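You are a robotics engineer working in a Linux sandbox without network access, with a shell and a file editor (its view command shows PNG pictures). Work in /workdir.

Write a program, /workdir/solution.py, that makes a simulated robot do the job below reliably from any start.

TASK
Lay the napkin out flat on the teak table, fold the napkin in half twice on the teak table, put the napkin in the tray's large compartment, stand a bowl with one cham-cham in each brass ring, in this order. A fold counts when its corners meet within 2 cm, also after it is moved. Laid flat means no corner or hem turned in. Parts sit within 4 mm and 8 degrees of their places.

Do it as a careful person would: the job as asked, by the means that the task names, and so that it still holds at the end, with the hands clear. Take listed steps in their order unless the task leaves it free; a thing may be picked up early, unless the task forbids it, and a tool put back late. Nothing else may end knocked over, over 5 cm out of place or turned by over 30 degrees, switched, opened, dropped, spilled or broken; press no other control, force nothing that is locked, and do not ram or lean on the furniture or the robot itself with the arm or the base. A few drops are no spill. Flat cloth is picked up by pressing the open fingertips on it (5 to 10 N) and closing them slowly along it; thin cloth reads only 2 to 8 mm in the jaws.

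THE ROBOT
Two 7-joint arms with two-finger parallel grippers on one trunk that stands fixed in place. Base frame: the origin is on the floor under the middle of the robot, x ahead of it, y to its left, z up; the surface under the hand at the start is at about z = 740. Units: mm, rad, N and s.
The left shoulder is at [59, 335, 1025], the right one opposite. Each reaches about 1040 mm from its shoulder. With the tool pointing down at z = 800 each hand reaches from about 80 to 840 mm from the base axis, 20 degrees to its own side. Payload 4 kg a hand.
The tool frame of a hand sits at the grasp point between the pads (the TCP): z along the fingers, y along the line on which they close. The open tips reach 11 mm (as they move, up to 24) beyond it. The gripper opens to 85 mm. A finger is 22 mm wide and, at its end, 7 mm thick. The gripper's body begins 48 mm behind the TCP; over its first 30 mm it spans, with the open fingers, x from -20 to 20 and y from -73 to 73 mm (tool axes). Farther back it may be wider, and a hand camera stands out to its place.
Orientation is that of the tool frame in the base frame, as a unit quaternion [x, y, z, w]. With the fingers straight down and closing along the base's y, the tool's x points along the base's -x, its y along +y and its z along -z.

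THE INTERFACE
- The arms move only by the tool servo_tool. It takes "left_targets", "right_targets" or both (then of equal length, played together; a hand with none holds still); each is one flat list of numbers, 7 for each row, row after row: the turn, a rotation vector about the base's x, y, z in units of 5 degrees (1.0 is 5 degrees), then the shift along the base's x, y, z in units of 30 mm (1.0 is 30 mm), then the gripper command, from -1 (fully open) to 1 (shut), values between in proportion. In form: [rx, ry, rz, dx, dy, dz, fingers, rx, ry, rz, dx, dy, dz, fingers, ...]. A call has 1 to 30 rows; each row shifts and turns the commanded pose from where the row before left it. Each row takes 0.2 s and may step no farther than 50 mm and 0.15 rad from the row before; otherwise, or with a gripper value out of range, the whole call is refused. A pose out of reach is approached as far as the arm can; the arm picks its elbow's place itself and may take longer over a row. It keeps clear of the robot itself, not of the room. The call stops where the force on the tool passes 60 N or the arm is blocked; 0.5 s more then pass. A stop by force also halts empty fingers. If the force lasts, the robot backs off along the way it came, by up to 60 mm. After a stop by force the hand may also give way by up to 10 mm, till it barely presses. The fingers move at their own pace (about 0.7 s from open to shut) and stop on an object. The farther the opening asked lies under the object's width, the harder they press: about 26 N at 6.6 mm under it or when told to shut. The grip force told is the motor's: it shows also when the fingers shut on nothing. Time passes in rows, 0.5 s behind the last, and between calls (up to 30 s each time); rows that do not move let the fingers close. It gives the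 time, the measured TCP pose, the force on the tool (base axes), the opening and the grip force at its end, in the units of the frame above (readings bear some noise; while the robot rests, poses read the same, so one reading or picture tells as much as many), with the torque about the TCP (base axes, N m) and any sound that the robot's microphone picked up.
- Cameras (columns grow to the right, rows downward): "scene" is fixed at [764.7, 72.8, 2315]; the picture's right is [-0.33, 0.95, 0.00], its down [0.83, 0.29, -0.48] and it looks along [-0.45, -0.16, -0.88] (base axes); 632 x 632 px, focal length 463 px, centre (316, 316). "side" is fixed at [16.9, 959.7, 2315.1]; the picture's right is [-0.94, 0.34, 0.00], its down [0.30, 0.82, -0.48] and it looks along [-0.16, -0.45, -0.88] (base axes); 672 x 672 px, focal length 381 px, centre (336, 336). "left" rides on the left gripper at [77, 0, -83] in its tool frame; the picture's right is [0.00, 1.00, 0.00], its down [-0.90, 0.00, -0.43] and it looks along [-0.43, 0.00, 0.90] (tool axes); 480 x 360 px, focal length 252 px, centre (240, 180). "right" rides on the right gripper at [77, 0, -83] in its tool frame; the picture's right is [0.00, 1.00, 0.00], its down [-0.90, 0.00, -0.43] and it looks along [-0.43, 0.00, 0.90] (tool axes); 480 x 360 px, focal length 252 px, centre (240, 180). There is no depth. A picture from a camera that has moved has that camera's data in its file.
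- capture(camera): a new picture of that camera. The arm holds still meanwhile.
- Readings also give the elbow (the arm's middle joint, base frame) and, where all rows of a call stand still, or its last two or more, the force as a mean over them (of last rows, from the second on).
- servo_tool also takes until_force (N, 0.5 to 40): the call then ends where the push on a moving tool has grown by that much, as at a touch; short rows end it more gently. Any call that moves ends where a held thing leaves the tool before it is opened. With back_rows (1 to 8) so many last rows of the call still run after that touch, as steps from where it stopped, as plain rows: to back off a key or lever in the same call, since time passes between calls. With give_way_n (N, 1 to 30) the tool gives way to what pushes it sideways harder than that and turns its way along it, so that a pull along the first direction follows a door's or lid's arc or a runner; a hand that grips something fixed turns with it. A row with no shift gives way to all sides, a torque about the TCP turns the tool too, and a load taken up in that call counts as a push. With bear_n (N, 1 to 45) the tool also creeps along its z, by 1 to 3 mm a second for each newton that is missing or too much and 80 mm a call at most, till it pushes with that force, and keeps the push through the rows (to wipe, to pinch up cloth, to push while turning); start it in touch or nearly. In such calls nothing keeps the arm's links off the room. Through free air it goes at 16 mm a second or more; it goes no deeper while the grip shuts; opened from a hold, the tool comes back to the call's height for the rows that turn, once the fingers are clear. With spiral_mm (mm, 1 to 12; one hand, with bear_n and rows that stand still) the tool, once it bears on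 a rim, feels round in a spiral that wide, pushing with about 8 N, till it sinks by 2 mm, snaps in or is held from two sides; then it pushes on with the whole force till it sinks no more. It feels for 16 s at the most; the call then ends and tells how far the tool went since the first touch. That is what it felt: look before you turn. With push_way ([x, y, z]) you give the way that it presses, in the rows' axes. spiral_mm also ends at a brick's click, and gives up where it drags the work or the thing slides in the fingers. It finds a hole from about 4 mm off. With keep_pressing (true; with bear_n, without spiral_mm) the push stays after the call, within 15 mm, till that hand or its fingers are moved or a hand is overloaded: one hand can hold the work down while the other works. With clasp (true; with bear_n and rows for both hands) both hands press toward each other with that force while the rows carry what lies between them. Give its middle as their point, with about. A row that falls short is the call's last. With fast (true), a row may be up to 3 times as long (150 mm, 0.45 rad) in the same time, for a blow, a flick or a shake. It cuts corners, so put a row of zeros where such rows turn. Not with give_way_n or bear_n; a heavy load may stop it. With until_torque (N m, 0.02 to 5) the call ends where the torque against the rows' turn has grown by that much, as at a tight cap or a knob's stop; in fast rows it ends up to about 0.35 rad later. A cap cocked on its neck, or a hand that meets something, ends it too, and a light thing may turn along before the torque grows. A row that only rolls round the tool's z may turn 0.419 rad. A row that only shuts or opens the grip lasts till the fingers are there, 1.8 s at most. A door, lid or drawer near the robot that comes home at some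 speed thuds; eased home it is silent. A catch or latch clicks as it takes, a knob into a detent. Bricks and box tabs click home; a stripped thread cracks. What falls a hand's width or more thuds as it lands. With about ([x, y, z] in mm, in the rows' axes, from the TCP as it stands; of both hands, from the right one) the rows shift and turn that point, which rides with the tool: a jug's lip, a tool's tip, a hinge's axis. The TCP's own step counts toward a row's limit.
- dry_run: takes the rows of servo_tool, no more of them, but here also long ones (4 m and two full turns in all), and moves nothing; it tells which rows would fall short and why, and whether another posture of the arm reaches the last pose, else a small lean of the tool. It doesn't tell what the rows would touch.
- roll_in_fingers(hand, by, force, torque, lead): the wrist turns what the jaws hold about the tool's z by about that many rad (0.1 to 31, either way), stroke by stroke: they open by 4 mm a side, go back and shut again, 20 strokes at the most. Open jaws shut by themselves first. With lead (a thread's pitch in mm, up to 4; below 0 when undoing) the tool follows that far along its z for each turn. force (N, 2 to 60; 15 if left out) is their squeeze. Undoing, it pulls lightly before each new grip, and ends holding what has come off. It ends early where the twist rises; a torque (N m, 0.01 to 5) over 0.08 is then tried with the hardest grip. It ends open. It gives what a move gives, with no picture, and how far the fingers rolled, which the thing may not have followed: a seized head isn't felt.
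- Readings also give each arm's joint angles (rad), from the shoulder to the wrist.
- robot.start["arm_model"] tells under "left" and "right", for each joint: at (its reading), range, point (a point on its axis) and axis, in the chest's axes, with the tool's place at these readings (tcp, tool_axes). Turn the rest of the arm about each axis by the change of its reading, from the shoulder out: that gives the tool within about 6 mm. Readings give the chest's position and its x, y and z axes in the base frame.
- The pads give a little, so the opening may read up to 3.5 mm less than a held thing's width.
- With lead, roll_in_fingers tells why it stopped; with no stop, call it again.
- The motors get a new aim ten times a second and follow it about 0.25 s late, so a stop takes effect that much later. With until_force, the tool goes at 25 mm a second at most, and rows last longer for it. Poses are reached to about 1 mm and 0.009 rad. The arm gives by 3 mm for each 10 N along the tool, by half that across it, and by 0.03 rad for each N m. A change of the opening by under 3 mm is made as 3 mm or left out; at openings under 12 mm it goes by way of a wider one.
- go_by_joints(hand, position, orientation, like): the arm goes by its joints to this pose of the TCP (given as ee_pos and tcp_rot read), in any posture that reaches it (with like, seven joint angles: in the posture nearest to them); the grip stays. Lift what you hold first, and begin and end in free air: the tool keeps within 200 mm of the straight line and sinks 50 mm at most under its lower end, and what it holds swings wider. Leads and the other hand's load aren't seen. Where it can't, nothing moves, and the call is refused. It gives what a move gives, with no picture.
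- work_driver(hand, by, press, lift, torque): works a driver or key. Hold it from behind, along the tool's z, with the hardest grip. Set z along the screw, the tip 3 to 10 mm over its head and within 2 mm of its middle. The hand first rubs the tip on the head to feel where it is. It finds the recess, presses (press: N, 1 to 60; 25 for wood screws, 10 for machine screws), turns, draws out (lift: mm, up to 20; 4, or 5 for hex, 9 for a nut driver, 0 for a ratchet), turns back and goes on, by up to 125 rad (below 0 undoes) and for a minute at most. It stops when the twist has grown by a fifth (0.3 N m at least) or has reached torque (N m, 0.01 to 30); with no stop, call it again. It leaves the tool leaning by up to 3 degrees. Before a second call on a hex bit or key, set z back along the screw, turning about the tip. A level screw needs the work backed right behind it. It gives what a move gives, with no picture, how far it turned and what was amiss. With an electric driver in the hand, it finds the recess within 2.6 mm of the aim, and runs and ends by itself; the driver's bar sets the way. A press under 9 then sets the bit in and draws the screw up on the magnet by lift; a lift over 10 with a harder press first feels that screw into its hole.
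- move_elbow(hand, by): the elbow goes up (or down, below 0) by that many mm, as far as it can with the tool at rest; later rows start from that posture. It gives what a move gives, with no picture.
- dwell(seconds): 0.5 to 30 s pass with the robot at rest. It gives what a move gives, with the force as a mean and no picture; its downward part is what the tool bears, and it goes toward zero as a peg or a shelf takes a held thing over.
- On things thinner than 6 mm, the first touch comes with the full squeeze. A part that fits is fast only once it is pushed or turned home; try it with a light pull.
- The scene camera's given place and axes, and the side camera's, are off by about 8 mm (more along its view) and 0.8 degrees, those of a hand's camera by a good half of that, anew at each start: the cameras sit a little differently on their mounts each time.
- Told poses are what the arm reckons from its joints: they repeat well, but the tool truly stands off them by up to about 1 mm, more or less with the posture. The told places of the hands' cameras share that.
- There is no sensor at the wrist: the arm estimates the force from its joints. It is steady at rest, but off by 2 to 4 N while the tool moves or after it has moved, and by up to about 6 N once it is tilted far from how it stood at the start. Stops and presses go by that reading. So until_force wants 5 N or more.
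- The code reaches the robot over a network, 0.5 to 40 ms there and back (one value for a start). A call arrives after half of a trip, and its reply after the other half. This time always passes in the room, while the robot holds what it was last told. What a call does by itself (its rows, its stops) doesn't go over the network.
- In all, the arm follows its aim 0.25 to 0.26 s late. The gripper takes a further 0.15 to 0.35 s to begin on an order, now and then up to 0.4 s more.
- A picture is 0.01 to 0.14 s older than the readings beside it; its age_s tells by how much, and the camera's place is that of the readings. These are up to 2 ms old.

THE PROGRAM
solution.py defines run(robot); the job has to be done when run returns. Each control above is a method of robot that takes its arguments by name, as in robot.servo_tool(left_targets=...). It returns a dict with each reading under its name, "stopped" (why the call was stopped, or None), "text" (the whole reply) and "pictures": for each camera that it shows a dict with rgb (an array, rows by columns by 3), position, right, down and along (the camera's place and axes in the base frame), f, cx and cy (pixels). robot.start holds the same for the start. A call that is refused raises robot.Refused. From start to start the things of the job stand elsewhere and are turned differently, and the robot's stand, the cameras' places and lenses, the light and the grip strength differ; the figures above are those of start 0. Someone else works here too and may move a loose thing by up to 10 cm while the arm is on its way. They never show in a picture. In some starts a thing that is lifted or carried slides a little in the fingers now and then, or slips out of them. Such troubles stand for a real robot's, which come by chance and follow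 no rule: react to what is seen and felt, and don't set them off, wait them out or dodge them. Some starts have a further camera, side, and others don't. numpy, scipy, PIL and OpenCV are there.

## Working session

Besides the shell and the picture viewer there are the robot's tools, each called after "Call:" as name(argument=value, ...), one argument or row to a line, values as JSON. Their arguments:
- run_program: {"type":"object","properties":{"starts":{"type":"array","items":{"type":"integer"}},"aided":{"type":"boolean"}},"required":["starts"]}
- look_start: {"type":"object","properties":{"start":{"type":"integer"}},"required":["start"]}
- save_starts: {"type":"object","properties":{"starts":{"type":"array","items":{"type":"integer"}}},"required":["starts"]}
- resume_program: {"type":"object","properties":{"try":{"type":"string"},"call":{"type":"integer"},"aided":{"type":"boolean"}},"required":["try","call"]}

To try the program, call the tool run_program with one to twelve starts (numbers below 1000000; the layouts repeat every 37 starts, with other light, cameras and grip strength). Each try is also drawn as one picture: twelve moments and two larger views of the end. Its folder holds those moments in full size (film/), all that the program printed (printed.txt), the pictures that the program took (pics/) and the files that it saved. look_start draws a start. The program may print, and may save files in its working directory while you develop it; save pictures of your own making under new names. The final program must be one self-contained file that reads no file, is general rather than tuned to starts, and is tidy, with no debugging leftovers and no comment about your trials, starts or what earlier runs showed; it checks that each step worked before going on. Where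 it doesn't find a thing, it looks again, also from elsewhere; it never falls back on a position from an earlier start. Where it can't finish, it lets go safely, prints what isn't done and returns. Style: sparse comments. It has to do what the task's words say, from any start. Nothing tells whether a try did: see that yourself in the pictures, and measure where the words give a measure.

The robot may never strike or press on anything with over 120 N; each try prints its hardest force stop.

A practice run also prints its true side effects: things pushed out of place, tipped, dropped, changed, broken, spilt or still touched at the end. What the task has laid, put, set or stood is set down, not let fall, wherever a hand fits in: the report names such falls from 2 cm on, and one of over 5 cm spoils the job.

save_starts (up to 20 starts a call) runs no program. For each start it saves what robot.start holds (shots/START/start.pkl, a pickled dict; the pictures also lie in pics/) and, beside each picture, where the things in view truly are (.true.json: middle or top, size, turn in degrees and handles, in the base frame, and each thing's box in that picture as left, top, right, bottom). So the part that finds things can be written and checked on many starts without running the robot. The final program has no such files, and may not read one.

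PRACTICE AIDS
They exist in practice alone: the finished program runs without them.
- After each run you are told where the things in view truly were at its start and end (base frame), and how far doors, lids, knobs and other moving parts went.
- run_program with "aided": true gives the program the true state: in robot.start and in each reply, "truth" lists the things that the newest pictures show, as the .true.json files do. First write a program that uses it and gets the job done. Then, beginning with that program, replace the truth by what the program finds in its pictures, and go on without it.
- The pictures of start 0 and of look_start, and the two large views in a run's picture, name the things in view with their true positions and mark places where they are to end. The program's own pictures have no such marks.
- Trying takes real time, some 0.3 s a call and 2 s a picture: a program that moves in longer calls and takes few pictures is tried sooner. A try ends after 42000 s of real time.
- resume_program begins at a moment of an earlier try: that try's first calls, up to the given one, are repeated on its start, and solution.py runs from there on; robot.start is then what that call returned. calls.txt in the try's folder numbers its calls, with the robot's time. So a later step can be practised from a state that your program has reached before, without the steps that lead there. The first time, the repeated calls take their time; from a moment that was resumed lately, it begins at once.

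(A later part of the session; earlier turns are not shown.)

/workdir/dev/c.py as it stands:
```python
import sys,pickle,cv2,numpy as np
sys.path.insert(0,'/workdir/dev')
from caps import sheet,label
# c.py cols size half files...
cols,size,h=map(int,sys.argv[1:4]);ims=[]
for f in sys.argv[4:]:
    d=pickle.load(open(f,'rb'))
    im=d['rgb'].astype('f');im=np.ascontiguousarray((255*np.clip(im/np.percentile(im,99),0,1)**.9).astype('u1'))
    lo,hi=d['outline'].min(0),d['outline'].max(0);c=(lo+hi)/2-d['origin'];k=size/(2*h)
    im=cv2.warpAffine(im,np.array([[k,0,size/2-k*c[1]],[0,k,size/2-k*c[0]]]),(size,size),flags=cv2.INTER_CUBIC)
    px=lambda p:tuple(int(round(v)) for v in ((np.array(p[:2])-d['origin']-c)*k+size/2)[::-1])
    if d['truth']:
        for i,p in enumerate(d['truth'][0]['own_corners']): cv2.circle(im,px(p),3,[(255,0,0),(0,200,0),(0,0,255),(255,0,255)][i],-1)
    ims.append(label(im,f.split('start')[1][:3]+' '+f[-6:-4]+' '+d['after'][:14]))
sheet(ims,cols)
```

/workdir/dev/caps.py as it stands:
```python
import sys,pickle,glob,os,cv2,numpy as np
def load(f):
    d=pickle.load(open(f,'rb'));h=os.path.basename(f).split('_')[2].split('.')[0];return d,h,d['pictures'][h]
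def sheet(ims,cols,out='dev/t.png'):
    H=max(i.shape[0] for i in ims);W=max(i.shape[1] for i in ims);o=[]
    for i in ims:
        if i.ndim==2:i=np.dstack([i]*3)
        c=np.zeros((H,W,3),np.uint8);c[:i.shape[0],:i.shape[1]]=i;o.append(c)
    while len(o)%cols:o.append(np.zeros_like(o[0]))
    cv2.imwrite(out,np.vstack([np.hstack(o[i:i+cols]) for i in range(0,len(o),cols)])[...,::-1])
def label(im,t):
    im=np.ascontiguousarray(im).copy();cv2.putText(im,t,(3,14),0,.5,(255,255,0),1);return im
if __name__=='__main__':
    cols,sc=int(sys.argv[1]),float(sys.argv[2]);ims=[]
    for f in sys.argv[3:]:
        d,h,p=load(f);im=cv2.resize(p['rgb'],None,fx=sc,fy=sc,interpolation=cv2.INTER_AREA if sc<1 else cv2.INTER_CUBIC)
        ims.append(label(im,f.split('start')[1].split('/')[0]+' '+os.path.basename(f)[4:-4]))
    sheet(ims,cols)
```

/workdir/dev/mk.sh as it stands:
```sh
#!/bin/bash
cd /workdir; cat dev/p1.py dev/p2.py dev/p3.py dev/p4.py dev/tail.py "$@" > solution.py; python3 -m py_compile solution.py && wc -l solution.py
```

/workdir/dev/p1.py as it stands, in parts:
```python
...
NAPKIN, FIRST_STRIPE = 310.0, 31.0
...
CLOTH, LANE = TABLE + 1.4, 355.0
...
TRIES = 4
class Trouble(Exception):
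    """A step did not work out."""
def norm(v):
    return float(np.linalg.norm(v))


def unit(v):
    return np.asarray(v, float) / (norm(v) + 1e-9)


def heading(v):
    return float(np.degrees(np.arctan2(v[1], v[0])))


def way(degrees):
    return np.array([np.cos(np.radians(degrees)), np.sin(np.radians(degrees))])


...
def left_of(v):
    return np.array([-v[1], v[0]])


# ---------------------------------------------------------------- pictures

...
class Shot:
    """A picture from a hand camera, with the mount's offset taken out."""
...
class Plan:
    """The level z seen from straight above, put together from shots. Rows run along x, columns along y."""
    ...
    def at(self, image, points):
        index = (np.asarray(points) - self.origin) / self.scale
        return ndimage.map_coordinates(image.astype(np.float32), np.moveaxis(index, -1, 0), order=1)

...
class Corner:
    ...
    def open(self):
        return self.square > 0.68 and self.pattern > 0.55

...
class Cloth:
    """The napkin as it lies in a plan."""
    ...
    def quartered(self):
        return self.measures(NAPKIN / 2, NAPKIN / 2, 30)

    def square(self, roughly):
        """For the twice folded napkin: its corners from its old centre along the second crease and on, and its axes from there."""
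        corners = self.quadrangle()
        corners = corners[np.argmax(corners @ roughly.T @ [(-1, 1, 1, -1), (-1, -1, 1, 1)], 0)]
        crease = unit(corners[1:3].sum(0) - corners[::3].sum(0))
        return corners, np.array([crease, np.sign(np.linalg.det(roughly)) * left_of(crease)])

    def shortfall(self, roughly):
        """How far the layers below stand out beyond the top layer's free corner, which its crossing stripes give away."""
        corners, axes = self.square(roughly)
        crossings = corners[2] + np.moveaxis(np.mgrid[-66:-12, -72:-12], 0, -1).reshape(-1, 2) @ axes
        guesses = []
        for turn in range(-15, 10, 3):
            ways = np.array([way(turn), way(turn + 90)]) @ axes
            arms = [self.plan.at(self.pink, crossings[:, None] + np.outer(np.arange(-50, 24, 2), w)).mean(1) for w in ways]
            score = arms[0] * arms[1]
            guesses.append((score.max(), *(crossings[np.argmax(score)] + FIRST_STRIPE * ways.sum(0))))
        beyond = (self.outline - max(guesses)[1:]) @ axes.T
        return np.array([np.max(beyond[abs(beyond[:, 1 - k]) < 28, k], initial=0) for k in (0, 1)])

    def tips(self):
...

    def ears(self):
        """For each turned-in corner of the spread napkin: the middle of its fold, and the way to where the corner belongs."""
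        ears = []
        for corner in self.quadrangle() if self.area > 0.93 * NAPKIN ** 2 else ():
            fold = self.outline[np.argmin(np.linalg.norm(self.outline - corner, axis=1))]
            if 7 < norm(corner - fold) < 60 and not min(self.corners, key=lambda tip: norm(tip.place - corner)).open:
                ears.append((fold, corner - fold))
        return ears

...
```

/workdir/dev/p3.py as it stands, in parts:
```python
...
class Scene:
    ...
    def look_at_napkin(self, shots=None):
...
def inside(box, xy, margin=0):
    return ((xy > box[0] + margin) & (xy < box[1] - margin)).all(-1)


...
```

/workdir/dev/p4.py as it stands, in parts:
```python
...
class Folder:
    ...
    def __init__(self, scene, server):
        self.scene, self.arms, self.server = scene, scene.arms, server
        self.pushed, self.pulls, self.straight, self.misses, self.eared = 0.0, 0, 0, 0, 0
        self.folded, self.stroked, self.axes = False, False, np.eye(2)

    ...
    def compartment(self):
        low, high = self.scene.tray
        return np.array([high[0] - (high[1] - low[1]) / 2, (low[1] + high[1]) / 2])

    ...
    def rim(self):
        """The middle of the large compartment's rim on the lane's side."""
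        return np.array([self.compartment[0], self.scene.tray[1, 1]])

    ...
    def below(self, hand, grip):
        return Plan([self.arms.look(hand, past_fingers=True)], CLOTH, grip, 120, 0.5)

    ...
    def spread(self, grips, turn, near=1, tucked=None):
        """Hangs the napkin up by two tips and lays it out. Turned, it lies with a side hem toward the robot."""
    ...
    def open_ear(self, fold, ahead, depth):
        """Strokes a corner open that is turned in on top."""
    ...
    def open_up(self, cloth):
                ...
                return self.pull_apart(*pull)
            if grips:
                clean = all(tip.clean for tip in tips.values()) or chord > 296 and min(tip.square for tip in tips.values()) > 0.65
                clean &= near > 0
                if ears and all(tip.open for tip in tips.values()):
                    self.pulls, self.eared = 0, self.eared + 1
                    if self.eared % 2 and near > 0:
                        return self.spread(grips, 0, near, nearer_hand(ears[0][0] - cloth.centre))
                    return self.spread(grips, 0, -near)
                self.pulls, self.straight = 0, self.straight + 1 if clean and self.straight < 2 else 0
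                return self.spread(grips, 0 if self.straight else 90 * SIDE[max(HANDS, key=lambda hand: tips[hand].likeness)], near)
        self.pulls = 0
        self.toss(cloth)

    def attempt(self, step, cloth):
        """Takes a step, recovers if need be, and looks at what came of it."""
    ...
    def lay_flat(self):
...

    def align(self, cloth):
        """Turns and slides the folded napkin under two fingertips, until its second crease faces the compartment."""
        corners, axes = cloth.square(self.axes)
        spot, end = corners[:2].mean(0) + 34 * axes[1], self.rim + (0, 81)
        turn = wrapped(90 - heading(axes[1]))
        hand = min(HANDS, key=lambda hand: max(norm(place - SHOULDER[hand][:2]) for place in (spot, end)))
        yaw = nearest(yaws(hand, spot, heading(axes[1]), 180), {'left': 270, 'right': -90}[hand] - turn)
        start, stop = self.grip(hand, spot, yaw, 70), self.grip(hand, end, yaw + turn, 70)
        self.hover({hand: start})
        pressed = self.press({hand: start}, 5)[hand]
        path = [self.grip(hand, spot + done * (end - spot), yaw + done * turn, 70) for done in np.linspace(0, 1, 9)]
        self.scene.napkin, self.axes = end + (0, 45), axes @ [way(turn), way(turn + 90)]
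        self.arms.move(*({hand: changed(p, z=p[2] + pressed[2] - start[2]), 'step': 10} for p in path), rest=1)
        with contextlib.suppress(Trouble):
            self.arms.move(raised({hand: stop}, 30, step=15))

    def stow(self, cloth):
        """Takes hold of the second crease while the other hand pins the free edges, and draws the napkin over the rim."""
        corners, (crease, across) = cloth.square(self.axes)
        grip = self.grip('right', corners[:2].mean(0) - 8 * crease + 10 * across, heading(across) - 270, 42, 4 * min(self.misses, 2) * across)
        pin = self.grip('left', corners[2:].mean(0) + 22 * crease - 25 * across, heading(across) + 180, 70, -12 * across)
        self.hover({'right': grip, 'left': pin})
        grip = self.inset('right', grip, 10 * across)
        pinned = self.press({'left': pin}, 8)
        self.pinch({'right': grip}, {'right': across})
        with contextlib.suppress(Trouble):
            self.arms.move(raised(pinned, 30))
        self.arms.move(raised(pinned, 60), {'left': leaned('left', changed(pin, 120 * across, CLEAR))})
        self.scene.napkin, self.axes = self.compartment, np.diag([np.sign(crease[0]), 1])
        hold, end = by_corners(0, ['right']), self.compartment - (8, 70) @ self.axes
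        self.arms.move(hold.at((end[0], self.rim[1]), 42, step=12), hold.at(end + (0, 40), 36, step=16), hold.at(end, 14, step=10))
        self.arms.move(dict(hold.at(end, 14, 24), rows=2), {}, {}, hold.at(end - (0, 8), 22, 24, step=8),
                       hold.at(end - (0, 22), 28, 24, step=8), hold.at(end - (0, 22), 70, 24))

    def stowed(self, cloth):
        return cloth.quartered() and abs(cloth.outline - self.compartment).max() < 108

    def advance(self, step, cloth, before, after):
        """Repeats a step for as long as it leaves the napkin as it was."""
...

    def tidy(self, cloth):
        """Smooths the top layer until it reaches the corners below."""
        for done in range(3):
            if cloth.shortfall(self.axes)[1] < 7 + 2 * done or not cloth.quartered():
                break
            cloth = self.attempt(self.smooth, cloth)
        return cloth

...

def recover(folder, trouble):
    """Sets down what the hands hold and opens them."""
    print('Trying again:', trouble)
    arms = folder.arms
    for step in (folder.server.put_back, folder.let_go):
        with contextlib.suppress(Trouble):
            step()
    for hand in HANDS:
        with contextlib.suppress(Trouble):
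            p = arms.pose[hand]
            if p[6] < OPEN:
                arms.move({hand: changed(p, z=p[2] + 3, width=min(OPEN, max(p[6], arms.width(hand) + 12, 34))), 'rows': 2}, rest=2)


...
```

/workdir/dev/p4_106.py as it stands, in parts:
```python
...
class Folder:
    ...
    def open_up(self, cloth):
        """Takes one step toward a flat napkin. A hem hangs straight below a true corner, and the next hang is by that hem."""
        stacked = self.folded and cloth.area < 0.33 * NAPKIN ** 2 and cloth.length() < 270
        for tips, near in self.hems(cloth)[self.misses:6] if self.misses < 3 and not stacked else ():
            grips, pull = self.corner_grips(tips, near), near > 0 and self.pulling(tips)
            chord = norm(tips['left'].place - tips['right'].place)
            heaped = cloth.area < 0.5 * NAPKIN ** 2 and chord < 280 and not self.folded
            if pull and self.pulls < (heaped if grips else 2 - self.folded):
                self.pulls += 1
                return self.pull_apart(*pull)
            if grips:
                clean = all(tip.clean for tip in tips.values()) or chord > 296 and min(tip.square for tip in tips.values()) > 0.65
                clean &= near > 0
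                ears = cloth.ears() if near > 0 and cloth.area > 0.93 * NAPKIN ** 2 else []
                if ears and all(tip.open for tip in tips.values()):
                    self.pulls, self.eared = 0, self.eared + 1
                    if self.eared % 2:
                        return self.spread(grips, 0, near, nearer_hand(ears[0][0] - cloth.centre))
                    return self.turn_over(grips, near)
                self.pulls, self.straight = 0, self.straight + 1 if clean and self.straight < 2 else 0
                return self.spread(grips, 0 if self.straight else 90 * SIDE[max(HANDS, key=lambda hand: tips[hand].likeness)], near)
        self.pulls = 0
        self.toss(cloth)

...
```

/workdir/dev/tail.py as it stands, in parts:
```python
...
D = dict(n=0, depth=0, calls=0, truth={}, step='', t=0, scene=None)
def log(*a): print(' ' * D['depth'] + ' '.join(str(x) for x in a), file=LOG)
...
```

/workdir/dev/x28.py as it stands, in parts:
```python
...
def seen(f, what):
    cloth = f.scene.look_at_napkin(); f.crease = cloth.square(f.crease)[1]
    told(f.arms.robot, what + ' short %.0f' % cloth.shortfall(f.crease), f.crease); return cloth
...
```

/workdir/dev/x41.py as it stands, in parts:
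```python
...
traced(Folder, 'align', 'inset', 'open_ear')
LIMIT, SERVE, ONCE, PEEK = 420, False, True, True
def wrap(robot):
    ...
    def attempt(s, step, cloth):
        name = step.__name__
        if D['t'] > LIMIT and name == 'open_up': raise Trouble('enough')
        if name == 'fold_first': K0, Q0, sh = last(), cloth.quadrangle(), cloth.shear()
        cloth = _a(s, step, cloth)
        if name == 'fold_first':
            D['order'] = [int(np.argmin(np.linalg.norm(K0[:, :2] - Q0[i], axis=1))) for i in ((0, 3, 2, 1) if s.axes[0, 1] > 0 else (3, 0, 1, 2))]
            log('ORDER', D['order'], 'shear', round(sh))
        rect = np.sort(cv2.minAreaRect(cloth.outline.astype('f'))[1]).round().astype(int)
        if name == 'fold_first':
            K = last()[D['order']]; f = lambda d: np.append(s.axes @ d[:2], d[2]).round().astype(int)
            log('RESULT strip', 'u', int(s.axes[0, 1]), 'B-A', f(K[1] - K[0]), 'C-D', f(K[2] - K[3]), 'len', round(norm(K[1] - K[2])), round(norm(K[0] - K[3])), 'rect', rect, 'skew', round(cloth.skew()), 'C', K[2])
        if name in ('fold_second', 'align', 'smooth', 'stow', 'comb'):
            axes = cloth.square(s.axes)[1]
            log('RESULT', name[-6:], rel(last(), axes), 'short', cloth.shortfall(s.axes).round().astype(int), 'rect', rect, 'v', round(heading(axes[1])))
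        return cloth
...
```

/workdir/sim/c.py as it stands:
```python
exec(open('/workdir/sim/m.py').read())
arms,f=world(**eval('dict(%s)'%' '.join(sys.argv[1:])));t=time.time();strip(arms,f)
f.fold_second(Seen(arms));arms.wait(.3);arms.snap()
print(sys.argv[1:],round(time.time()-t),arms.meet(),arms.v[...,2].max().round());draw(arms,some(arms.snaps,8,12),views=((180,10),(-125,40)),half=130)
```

View /workdir/dev/t.png

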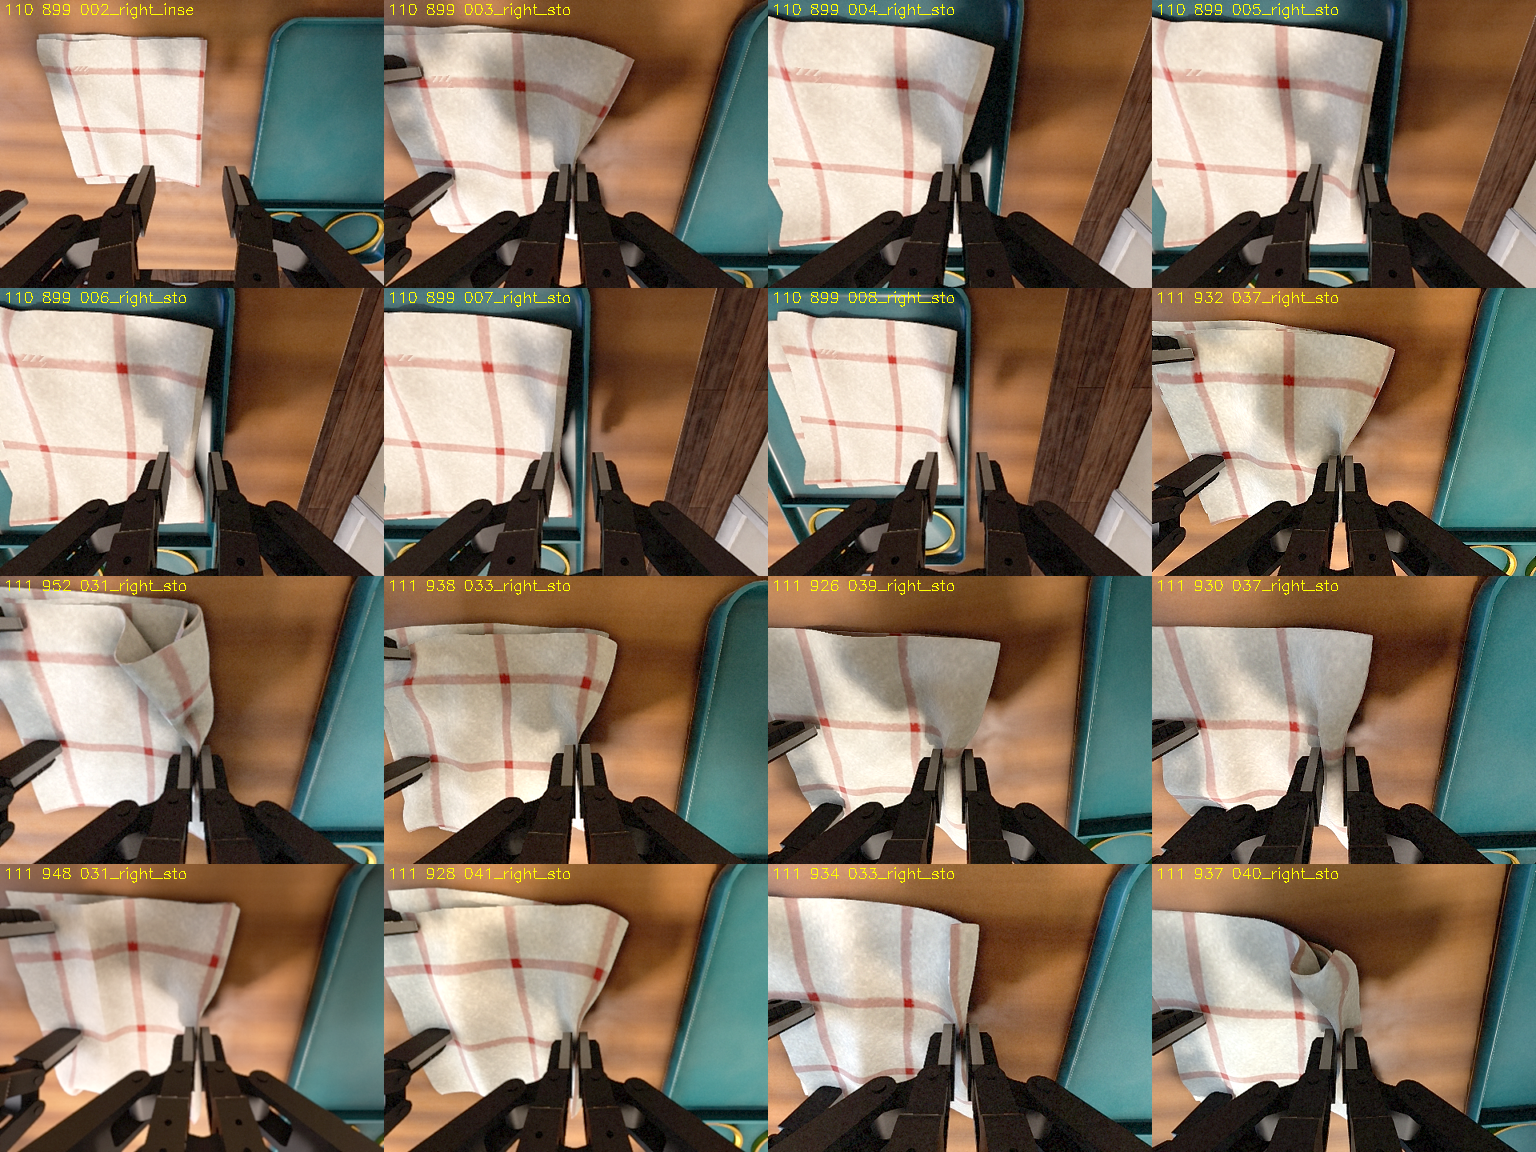

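```bash
cd /workdir; grep -n -A14 "def turn_over" dev/p4_106.py; sed -n 212,249p dev/p4.py; for s in 111_start942 109_start901 109_start909; do echo == $s; grep -E "^ *> (spread|toss|open_ear|pull_apart|fold_first)|TROUB|= cloth" runs/$s/log.txt | cut -c1-75 | sed 's/^ *//' | sed "s/{.*}//"; done; python3 dev/c.py 6 256 230 runs/111_start942/cloth_*.pkl runs/109_start901/cloth_*.pkl runs/109_start909/cloth_*.pkl
```

```text
306:    def turn_over(self, grips, near):
307-        """Lays the napkin on its other face, where the corners that were turned under can be stroked open."""
308-        self.spread(grips, 0, -near)
309-        for _ in range(2):
310-            cloth = self.scene.look_at_napkin()
311-            ears = [(fold, out) for fold, out in cloth.ears() if near * (fold - cloth.centre)[0] < 0]
312-            if not ears:
313-                return
314-            for fold, out in ears:
315-                self.open_ear(fold, unit(unit(out) + 0.8 * unit(fold - cloth.centre)), norm(out))
316-
317-    def toss(self, cloth):
318-        """Takes the napkin by its best tip and draws it out, so that it lies in a new way."""
319-        options = []
320-        for tip, hand in itertools.product(cloth.corners, HANDS):
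        for most in (40, 25):
            with contextlib.suppress(Trouble):
                grips = {hand: self.corner_grip(hand, tip, square + np.clip(askew[hand], -most, most) + 180 * SIDE[hand], near)
                         for hand, tip in tips.items()}
                if (max(map(abs, askew.values())) < most + 20 and gap_between(*grips.values()) > 30
                        and max(map(foremost, grips.values())) < self.arms.wall):
                    return grips

    def pinch_corners(self, grips):
        self.hover(grips)
        self.pinch(grips, {hand: way(grip[3] + 90 * SIDE[hand]) for hand, grip in grips.items()})

    def pulling(self, tips):
        """Where shut fingers start and end that slide two tips apart, or None where the hands cannot do it."""
        scene, starts, ends = self.scene, {}, {}
        along = unit(unit(tips['left'].place - tips['right'].place) + (0, 0.5))
        half = (NAPKIN / 2 - 12) * along
        middle = (tips['left'].place + tips['right'].place) / 2 + 12 * left_of(along)
        middle = np.array([np.clip(middle[0], scene.table[0, 0] + 40 + abs(half[0]), self.front + 220),
                           np.clip(middle[1], self.lane - 145 + half[1], self.lane + 145 - half[1])])
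        with contextlib.suppress(Trouble):
            for hand, tip in tips.items():
                spots = [tip.place + depth * tip.inward for depth in (14, 24, 34, 44)]
                spot = next((spot for spot in spots if scene.free(spot, 16)), spots[0])
                turn = wrapped(heading(along) - 90 - 45 * SIDE[hand] - heading(tip.inward))
                end = middle + SIDE[hand] * half + spot - spots[0]
                yaw = nearest(yaws(hand, end, heading(tip.inward) + turn + 90, 180), 210 * SIDE[hand])
                starts[hand] = self.grip(hand, spot, nearest(yaws(hand, spot, yaw - turn, 5), yaw - turn), 0)
                ends[hand] = self.grip(hand, end, yaw, 0)
            if gap_between(*starts.values()) > 8:
                return starts, ends

    def pull_apart(self, starts, ends):
        self.hover(starts)
        pressed = self.press(starts, 6)
        ends = {hand: changed(ends[hand], z=ends[hand][2] + pressed[hand][2] - starts[hand][2]) for hand in HANDS}
        self.arms.move(pressed, dict(ends, step=9), {}, raised(ends, 30, step=15))

== 111_start942
= cloth [565.  -14.2] area 0.222 True flat False rect [162.5 219.2] quad [[
> pull_apart {'left': array([547.1,  67. , 741.4, 124. ,   0. ,   0. ,   0.
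= cloth [575.9 -24.7] area 0.282 True flat False rect [172.1 272.2] quad [[
> spread {'left': array([548.2,  86.7, 741.4, 187.9,   0. ,   0. ,  46. ]),
= cloth [585.1   5.5] area 0.721 True flat False rect [282.8 301.1] quad [[
> spread {'left': array([444.8, 104.7, 741.4, 182.9,   0. ,   0. ,  46. ]),
= cloth [590.9 -40.1] area 0.842 True flat False rect [303.  320.3] quad [[
> spread {'left': array([478.4,  85. , 741.4, 171.2,   0. ,   0. ,  46. ]),
= cloth [579.2 -20. ] area 1.007 True flat False rect [310.2 320.8] quad [[
> open_ear [729.4 115.6] [0.7 0.7] 18.04115716111258
= cloth [579.  -20.4] area 1.006 True flat False rect [310.2 320.3] quad [[
> spread {'left': array([437.1, 104.1, 741.4, 180.3,   0. ,   0. ,  46. ]),
= cloth [579.  -20.6] area 1.014 True flat False rect [310.1 321.5] quad [[
> open_ear [729.6 116.2] [0.6 0.8] 17.493970729621772
= cloth [578.8 -20.5] area 1.014 True flat False rect [310.1 320.7] quad [[
> spread {'left': array([434.6, 104.3, 741.4, 179.6,   0. ,   0. ,  46. ]),
= cloth [608.  -21.5] area 0.854 True flat False rect [277.9 314.9] quad [[
> spread {'left': array([491.5,  91.1, 741.4, 160.8,   0. ,   0. ,  46. ]),
= cloth [589.7 -22.7] area 1.003 True flat False rect [312.3 316.8] quad [[
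> spread {'left': array([440.1,  87.9, 741.4, 176.6,   0. ,   0. ,  46. ]),
= cloth [580.4 -19.5] area 1.003 True flat False rect [309.  319.8] quad [[
> open_ear [ 441.1 -164.8] [-0.8 -0.6] 14.547414387359222
= cloth [542.7 -47.3] area 0.988 True flat False rect [312.1 322.6] quad [[
> pull_apart {'left': array([404.7,  78.4, 741.4, 226.4,   0. ,   0. ,   0.
= cloth [545.2 -37.9] area 0.906 True flat False rect [296.  317.1] quad [[
> spread {'left': array([424.9,  98.1, 741.4, 169.9,   0. ,   0. ,  46. ]),
= cloth [580.3 -34.9] area 0.826 True flat False rect [298.  310.5] quad [[
== 109_start901
= cloth [601.9 320.4] area 0.313 True flat False rect [190.  231.2] quad [[
> pull_apart {'left': array([624. , 401. , 741.4, 105.5,   0. ,   0. ,   0.
= cloth [611.6 270.4] area 0.467 True flat False rect [225.6 305. ] quad [[
> spread {'left': array([611.3, 410.1, 741.4, 137.3,   0. ,   0. ,  46. ]),
= cloth [572.  283.5] area 1.016 True flat True rect [315.2 322.8] quad [[4
> fold_first
= cloth [566.4 296. ] area 0.533 True flat False rect [171.6 352.8] quad [[
== 109_start909
= cloth [ 391.8 -223.4] area 0.254 True flat False rect [165.6 222.1] quad 
> pull_apart {'left': array([ 437.8, -139.8,  741.4,  141. ,    0. ,    0. 
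= cloth [ 410.  -268.8] area 0.324 True flat False rect [174.7 300. ] quad 
> spread {'left': array([ 417.7, -140.5,  741.4,  120.3,    0. ,    0. ,   
= cloth [ 446.3 -267.5] area 0.845 True flat False rect [308.9 354.2] quad 
> pull_apart {'left': array([ 267. , -156.5,  741.4,  276.9,    0. ,    0. 
= cloth [ 453.5 -277.7] area 0.853 True flat False rect [295.2 310.4] quad 
> spread {'left': array([ 548.5, -142.7,  741.4,  214.1,    0. ,    0. ,   
= cloth [ 458.4 -250.9] area 0.914 True flat False rect [287.3 318.9] quad 
> spread {'left': array([ 349.5, -115.9,  741.4,  177. ,    0. ,    0. ,   
= cloth [ 456.8 -255.8] area 1.038 True flat False rect [318.3 320.4] quad 
> open_ear [ 612.2 -398.6] [ 0.6 -0.8] 9.168678503604061
= cloth [ 456.9 -255.7] area 1.036 True flat False rect [318.  320.5] quad 
> spread {'left': array([ 313.5, -130.4,  741.4,  182.2,    0. ,    0. ,   
= cloth [ 460.4 -259.9] area 1.043 True flat True rect [316.4 321.3] quad [
> fold_first
TROUBLE a hand fell short
= cloth [ 396.9 -236.4] area 0.360 True flat False rect [124.1 342. ] quad 
```

View /workdir/dev/t.png

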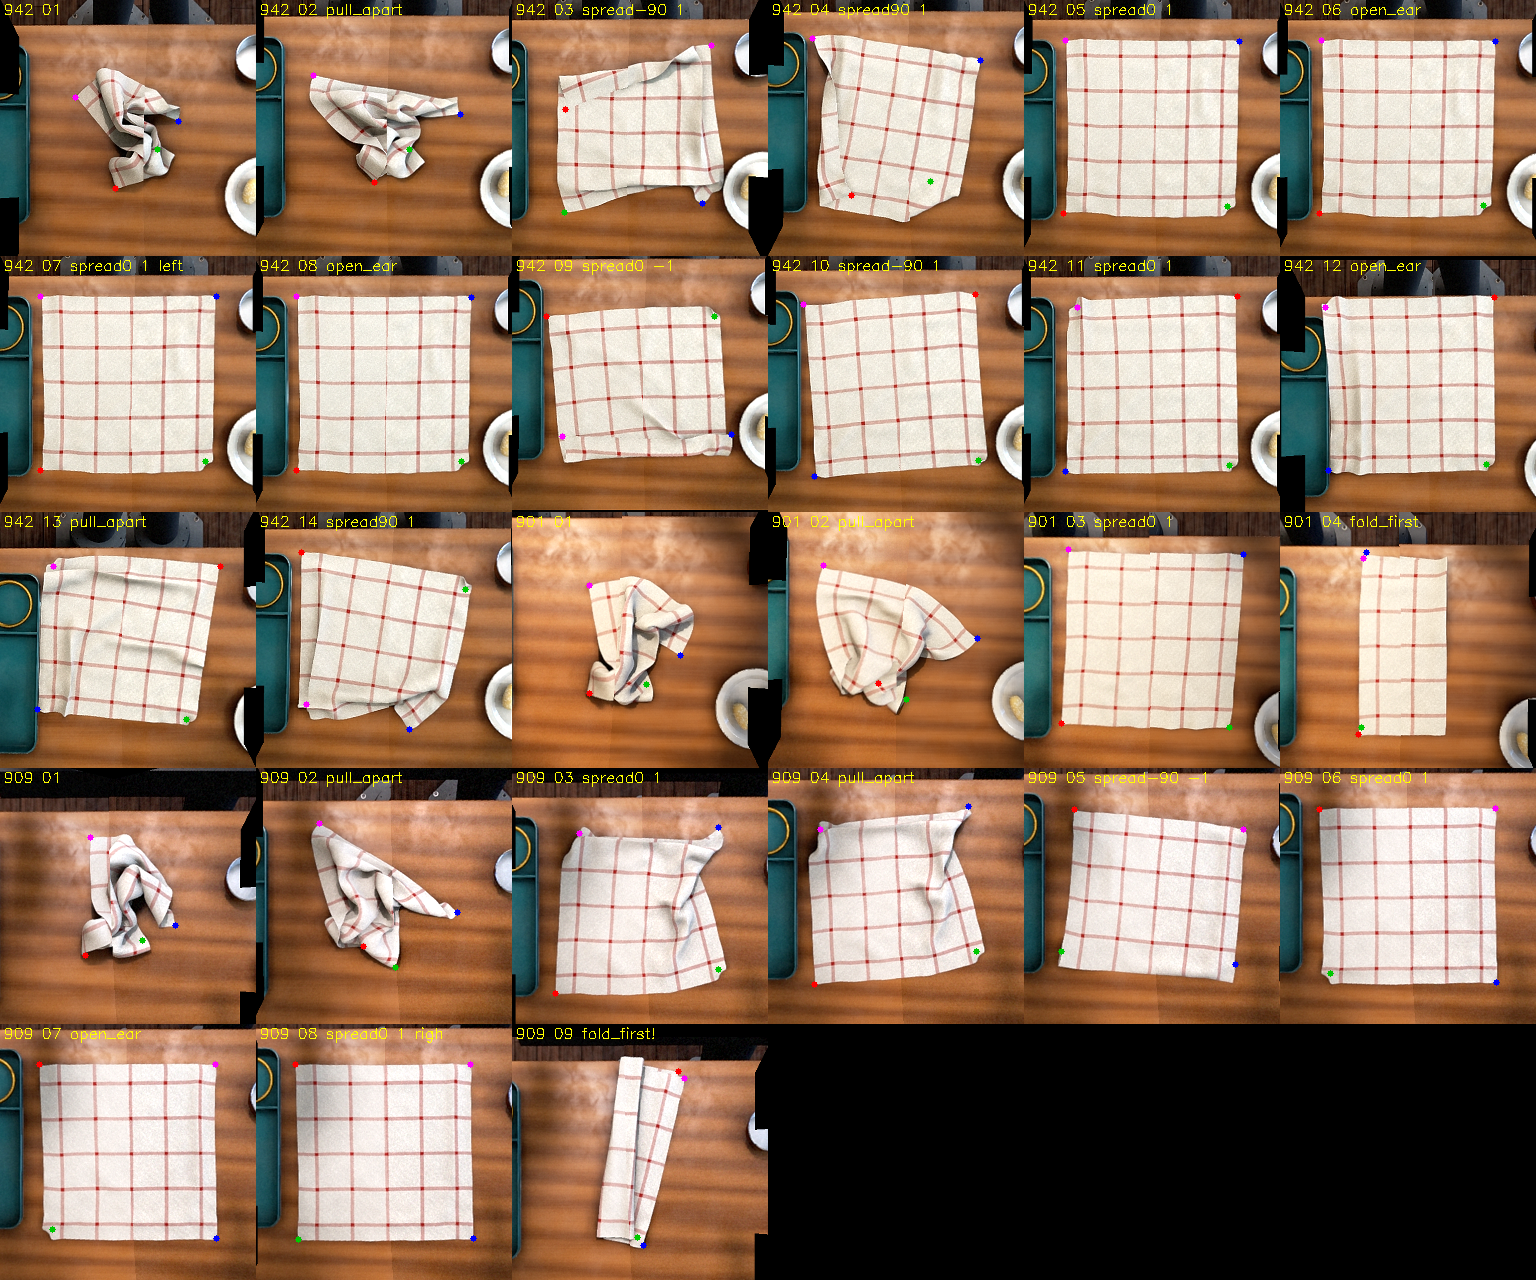

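```bash
cd /workdir; cat > dev/q.py <<'E'
import sys,re,glob,pickle,os,numpy as np
src=''.join(open(f'/workdir/dev/p{i}.py').read() for i in (1,2,3,4)); exec(src)
rows=[]
for d in sorted(sum([glob.glob(f'/workdir/runs/{r}_start*') for r in sys.argv[1:]],[])):
    caps=[];cl=None;axes=None;st=sorted(glob.glob(d+'/state*'))
    if not st: continue
    S=pickle.load(open(st[-1],'rb'))
    for l in open(d+'/log.txt'):
        m=re.search(r'(cap_\d+_(left|right)_look_at_napkin.pkl)',l)
        if m: caps.append((m[1],m[2]))
        m=re.search(r'= cloth \[\s*(\S+)\s+(\S+?)\s*\]',l)
        if m: c=np.array([float(m[1]),float(m[2])])
        m=re.search(r'RESULT strip u (\S+)',l)
        if m: su=int(m[1])
        m=re.search(r'RESULT (second|align|smooth|stow) max (\d+)\s+A \[(.*?)\] B \[(.*?)\] D \[(.*?)\] z \[(.*?)\].* v (\S+)',l)
        if m:
            shots=[]
            for f,h in caps[-2:]:
                p=pickle.load(open(d+'/'+f,'rb'));shots.append(Shot(p['pictures'][h],p['offsets'][h]))
            v=way(float(m[7])); axes=np.array([su*left_of(v),v])
            rows.append(dict(run=d[-12:].replace('_start',' '),step=m[1],max=int(m[2]),A=np.array(m[3].split(),int),B=np.array(m[4].split(),int),D=np.array(m[5].split(),int),z=np.array(m[6].split(),int),axes=axes,c=c,shots=shots,tray=S['tray']))
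out=[]
for r in rows:
    plan=Plan(r.pop('shots'),CLOTH,r['c'],130,1.0)
    try: r['cloth']=Cloth(plan,np.ones(plan.seen.shape,bool)); r['cloth'].plan.shots=None; out.append(r)
    except Trouble: pass
pickle.dump([dict(r,cloth=dict(r['cloth'].__dict__,plan=r['cloth'].plan.__dict__,corners=None)) for r in out],open('/workdir/dev/q.pkl','wb')); print(len(out))
E
cat > dev/q2.py <<'E'
import sys,pickle,numpy as np
exec(''.join(open(f'/workdir/dev/p{i}.py').read() for i in (1,2,3,4)))
R=pickle.load(open('/workdir/dev/q.pkl','rb'))
for r in R:
    c=Cloth.__new__(Cloth); c.__dict__.update(r['cloth']); p=Plan.__new__(Plan); p.__dict__.update(c.plan); c.plan=p; r['cloth']=c
def top(self, roughly):
    corners, axes = self.square(roughly)
    crossings = corners[2] + np.moveaxis(np.mgrid[-66:-12, -72:-12], 0, -1).reshape(-1, 2) @ axes
    guesses = []
    for turn in range(-15, 10, 3):
        ways = np.array([way(turn), way(turn + 90)]) @ axes
        arms = [self.plan.at(self.pink, crossings[:, None] + np.outer(np.arange(-50, 24, 2), w)).mean(1) for w in ways]
        score = arms[0] * arms[1]
        guesses.append((score.max(), *(crossings[np.argmax(score)] + FIRST_STRIPE * ways.sum(0)), turn))
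    g=max(guesses); return np.array(g[1:3]), g[3]
if __name__=='__main__':
  for r in R:
    if r['step'] not in sys.argv[1:]: continue
    c=r['cloth']; corners,axes=c.square(r['axes']); t,turn=top(c,r['axes']); s=c.shortfall(r['axes'])
    o=(c.outline-t)@axes.T
    Av=-o[(o[:,0]>-45)&(o[:,0]<-15),1].min(); Au=-o[(o[:,1]>-45)&(o[:,1]<-15),0].min()
    print(r['run'],r['step'][:3],'max',r['max'],'A',r['A'],'B',r['B'],'D',r['D'],'z',r['z'][:2],'| Au %.0f Av %.0f Mu %.0f Mv %.0f'%(Au,Av,Au+s[0],Av+s[1]),'turn',turn, 'A-D',(r['A']-r['D'])[1])
E
python3 dev/q.py 109 111; python3 dev/q2.py align
```

```text
96
109 888 ali max 19 A [ 10 -16] B [12 -9] D [-5 -9] z [4 3] | Au 176 Av 150 Mu 176 Mv 161 turn -6 A-D -7
109 889 ali max 31 A [  1 -16] B [ 5 -1] D [-21  -4] z [17 11] | Au 160 Av 153 Mu 167 Mv 160 turn 0 A-D -12
109 890 ali max 20 A [15 -6] B [16  6] D [-1 -5] z [6 1] | Au 166 Av 145 Mu 173 Mv 159 turn 0 A-D -1
109 892 ali max 26 A [  8 -25] B [  6 -11] D [-4 -9] z [2 3] | Au 173 Av 145 Mu 173 Mv 161 turn -3 A-D -16
109 894 ali max 19 A [12 -9] B [12 -5] D [-5 -8] z [9 1] | Au 172 Av 156 Mu 172 Mv 162 turn 0 A-D -1
109 898 ali max 35 A [  7 -34] B [  8 -12] D [ 1 -7] z [ 7 18] | Au 160 Av 140 Mu 166 Mv 164 turn -3 A-D -27
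109 899 ali max 19 A [ 13 -14] B [11 -1] D [ -2 -10] z [4 4] | Au 173 Av 155 Mu 173 Mv 166 turn -3 A-D -4
109 902 ali max 23 A [  9 -12] B [11 -2] D [-8 -7] z [15  2] | Au 173 Av 158 Mu 173 Mv 163 turn 0 A-D -5
109 903 ali max 18 A [  6 -14] B [  7 -12] D [-4 -8] z [11  9] | Au 167 Av 154 Mu 167 Mv 162 turn 0 A-D -6
109 912 ali max 41 A [ 11 -35] B [ 13 -38] D [  2 -10] z [19  7] | Au 162 Av 136 Mu 166 Mv 166 turn -6 A-D -25
111 926 ali max 19 A [ -5 -17] B [-7 -6] D [ -3 -11] z [ 9 14] | Au 151 Av 150 Mu 158 Mv 165 turn 3 A-D -6
111 928 ali max 32 A [-14  21] B [-11  22] D [-1 -6] z [14 14] | Au 148 Av 162 Mu 166 Mv 166 turn 3 A-D 27
111 930 ali max 60 A [-6 -5] B [-32 -50] D [-4 -9] z [6 9] | Au 151 Av 151 Mu 160 Mv 156 turn 3 A-D 4
111 932 ali max 12 A [-5 -7] B [-9  2] D [-8 -7] z [8 2] | Au 162 Av 158 Mu 163 Mv 161 turn 0 A-D 0
111 934 ali max 30 A [-16  21] B [-14  26] D [-7 -3] z [10  1] | Au 153 Av 162 Mu 170 Mv 168 turn 3 A-D 24
111 937 ali max 36 A [-18  22] B [-18  26] D [-2 -6] z [4 4] | Au 154 Av 161 Mu 173 Mv 170 turn 3 A-D 28
111 938 ali max 36 A [-16   3] B [-1 27] D [-8 -8] z [22  4] | Au 154 Av 168 Mu 162 Mv 178 turn 0 A-D 11
111 948 ali max 15 A [-12   6] B [-10   7] D [-6 -7] z [3 2] | Au 159 Av 157 Mu 164 Mv 157 turn 0 A-D 13
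111 952 ali max 15 A [-9  5] B [-8  7] D [-5 -8] z [3 1] | Au 159 Av 158 Mu 164 Mv 158 turn 0 A-D 13
```

```bash
cd /workdir; cat > dev/sub.py <<'E'
def sub(f, a, b):
    f = '/workdir/dev/' + f
    s = open(f).read(); assert s.count(a) == 1, (f, a, s.count(a)); open(f, 'w').write(s.replace(a, b))
E
cd dev; python3 - <<'E'
from sub import sub
sub('p1.py', '''    def shortfall(self, roughly):
        """How far the layers below stand out beyond the top layer's free corner, which its crossing stripes give away."""
''', '''    def about_top(self, roughly):
        """The outline in those axes from the top layer's free corner, which its crossing stripes give away."""
''')
sub('p1.py', '''        beyond = (self.outline - max(guesses)[1:]) @ axes.T
        return np.array([np.max(beyond[abs(beyond[:, 1 - k]) < 28, k], initial=0) for k in (0, 1)])
''', '''        return (self.outline - max(guesses)[1:]) @ axes.T

    def shortfall(self, roughly):
        """How far the layers below stand out beyond the top layer's free corner."""
        outline = self.about_top(roughly)
        return np.array([np.max(outline[abs(outline[:, 1 - k]) < 28, k], initial=0) for k in (0, 1)])

    def overshot(self, roughly):
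        """Whether the top layer is so long that it must reach well past the layers below."""
        outline = self.about_top(roughly)
        return np.min(outline[abs(outline[:, 0] + 30) < 15, 1], initial=0) < -NAPKIN / 2 - 6
''')
sub('p1.py', '''    def ears(self):''', '''    def ears(self, spread=0.93):''')
sub('p1.py', "if self.area > 0.93 * NAPKIN ** 2 else", "if self.area > spread * NAPKIN ** 2 else")
sub('p4.py', '''    def toss(self, cloth):''', '''    def open_ears(self, cloth, ears):
        for fold, out in ears:
            self.open_ear(fold, unit(unit(out) + 0.8 * unit(fold - cloth.centre)), norm(out))

    def turn_over(self, grips, near):
        """Lays the napkin on its other face, where the corners that were turned under can be stroked open."""
        self.spread(grips, 0, -near)
        for _ in range(2):
            cloth = self.scene.look_at_napkin()
            ears = [(fold, out) for fold, out in cloth.ears(0.75) if near * (fold - cloth.centre)[0] < 0]
            if not ears:
                return
            self.open_ears(cloth, ears)

    def toss(self, cloth):''')
sub('p4.py', '''            for fold, out in ears:
                self.open_ear(fold, unit(unit(out) + 0.8 * unit(fold - cloth.centre)), norm(out))
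            return
        if ears:
            hems''', '''            return self.open_ears(cloth, ears)
        if ears:
            hems''')
sub('p4.py', "return self.spread(grips, 0, -near)\n                self.pulls, self.straight", "return self.turn_over(grips, near)\n                self.pulls, self.straight")
sub('p4.py', '''    def align(self, cloth):
        """Turns and slides the folded napkin under two fingertips, until its second crease faces the compartment."""
        corners, axes = cloth.square(self.axes)
        spot, end = corners[:2].mean(0) + 34 * axes[1], self.rim + (0, 81)
''', '''    def slide(self, cloth, place):
        """Turns and slides the folded napkin under two fingertips, until its second crease lies at this place and faces right."""
        corners, axes = cloth.square(self.axes)
        spot, end = corners[:2].mean(0) + 34 * axes[1], place + (0, 34)
''')
sub('p4.py', '''    def stow(self, cloth):''', '''    def align(self, cloth):
        self.slide(cloth, self.rim + (0, 47))

    def make_room(self, cloth):
        self.slide(cloth, self.compartment - (0, 91))

    def centre(self, cloth):
        corners, axes = cloth.square(self.axes)
        self.slide(cloth, self.compartment - axes @ (corners.mean(0) - corners[:2].mean(0)) @ np.diag([np.sign(axes[0, 0]), 1]))

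    def stow(self, cloth):''')
sub('p4.py', "self.compartment - (8, 70) @ self.axes", "self.compartment - (8, 72) @ self.axes")
s = open('p4.py').read()
a, b = s.index('    def tidy(self, cloth):'), s.index('def recover(')
s = s[:a] + '''    def tidy(self, cloth, least, times):
        """Smooths the top layer until it reaches the corners below. That shifts the whole napkin, too."""
        for done in range(times):
            if not cloth.quartered() or cloth.shortfall(self.axes)[1] < least + 1.5 * done:
                break
            if inside(self.scene.tray, cloth.centre) and cloth.outline[:, 1].max() > self.rim[1] - 17:
                cloth = self.attempt(self.make_room, cloth)
            cloth = self.attempt(self.smooth, cloth)
        return cloth

    def check_corners(self, apart):
        """Has the napkin folded anew, as long as there are tries left for that."""
        if apart and self.refolds < TRIES - 2:
            self.refolds += 1
            raise Trouble('the corners of the napkin do not meet')
        return not apart

    def fold_and_stow(self):
        cloth = self.advance(self.fold_first, self.lay_flat(), Cloth.lies_flat, Cloth.halved)
        cloth = self.advance(self.fold_second, cloth, Cloth.halved, Cloth.quartered)
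        cloth = self.attempt(self.align, cloth)
        meet = self.check_corners(cloth.overshot(self.axes))
        cloth = self.tidy(cloth, 7, 3)
        meet &= self.check_corners(max(cloth.shortfall(self.axes)) > 15)
        cloth = self.advance(self.stow, cloth, lambda cloth: cloth.quartered() and not inside(self.scene.tray, cloth.centre), self.stowed)
        cloth = self.tidy(cloth, 11, 4)
        for _ in range(2):
            corners, axes = cloth.square(self.axes)
            if norm(corners.mean(0) - self.compartment) > 4 or abs(heading(axes[1]) - 90) > 5:
                cloth = self.attempt(self.centre, cloth)
        if not self.stowed(cloth):
            raise Trouble('the napkin does not lie in the compartment')
        if not self.check_corners(max(cloth.shortfall(self.axes)) > 19) or not meet:
            print('Not done: the corners of the napkin may not meet')


''' + s[b:]
open('p4.py', 'w').write(s)
sub('p4.py', "self.pushed, self.pulls, self.straight, self.misses, self.eared = 0.0, 0, 0, 0, 0", "self.pushed = self.pulls = self.straight = self.misses = self.eared = self.refolds = 0")
sub('x41.py', "LIMIT, SERVE, ONCE, PEEK = 420, False, True, True", "LIMIT, SERVE, ONCE, PEEK = 600, False, False, False")
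sub('x41.py', "'stow', 'comb'):", "'stow', 'make_room', 'centre'):")
sub('x41.py', "'v', round(heading(axes[1])))", "'v', round(heading(axes[1])), 'Av', round(-np.min([p[1] for p in cloth.about_top(s.axes) if abs(p[0] + 30) < 15], initial=0)), *(['off', (np.array(D['truth']['napkin'][0]['centre'][:2]) - s.compartment).round().astype(int)] if name in ('stow', 'centre', 'make_room') else []))")
E
cd ..; python3 - <<'E'
import pickle,glob
d=pickle.load(open(sorted(glob.glob('/workdir/runs/111_start952/cap_03*look*'))[-1],'rb')); print([ {k:v for k,v in t.items()} for t in d['truth'] if t['name']=='napkin'])
E
dev/mk.sh dev/x41.py
```

```text
[{'name': 'napkin', 'centre': [483.0, -540.0, 747.0], 'corners': [[386.0, -489.0, 745.0], [429.0, -639.0, 753.0], [572.0, -599.0, 758.0], [539.0, -448.0, 745.0]], 'top_z': 763.0, 'own_corners': [[539.0, -448.0, 745.0], [535.0, -455.0, 745.0], [541.0, -459.0, 751.0], [530.0, -448.0, 745.0]], 'lies_open': 0.26}]
1754 solution.py
```

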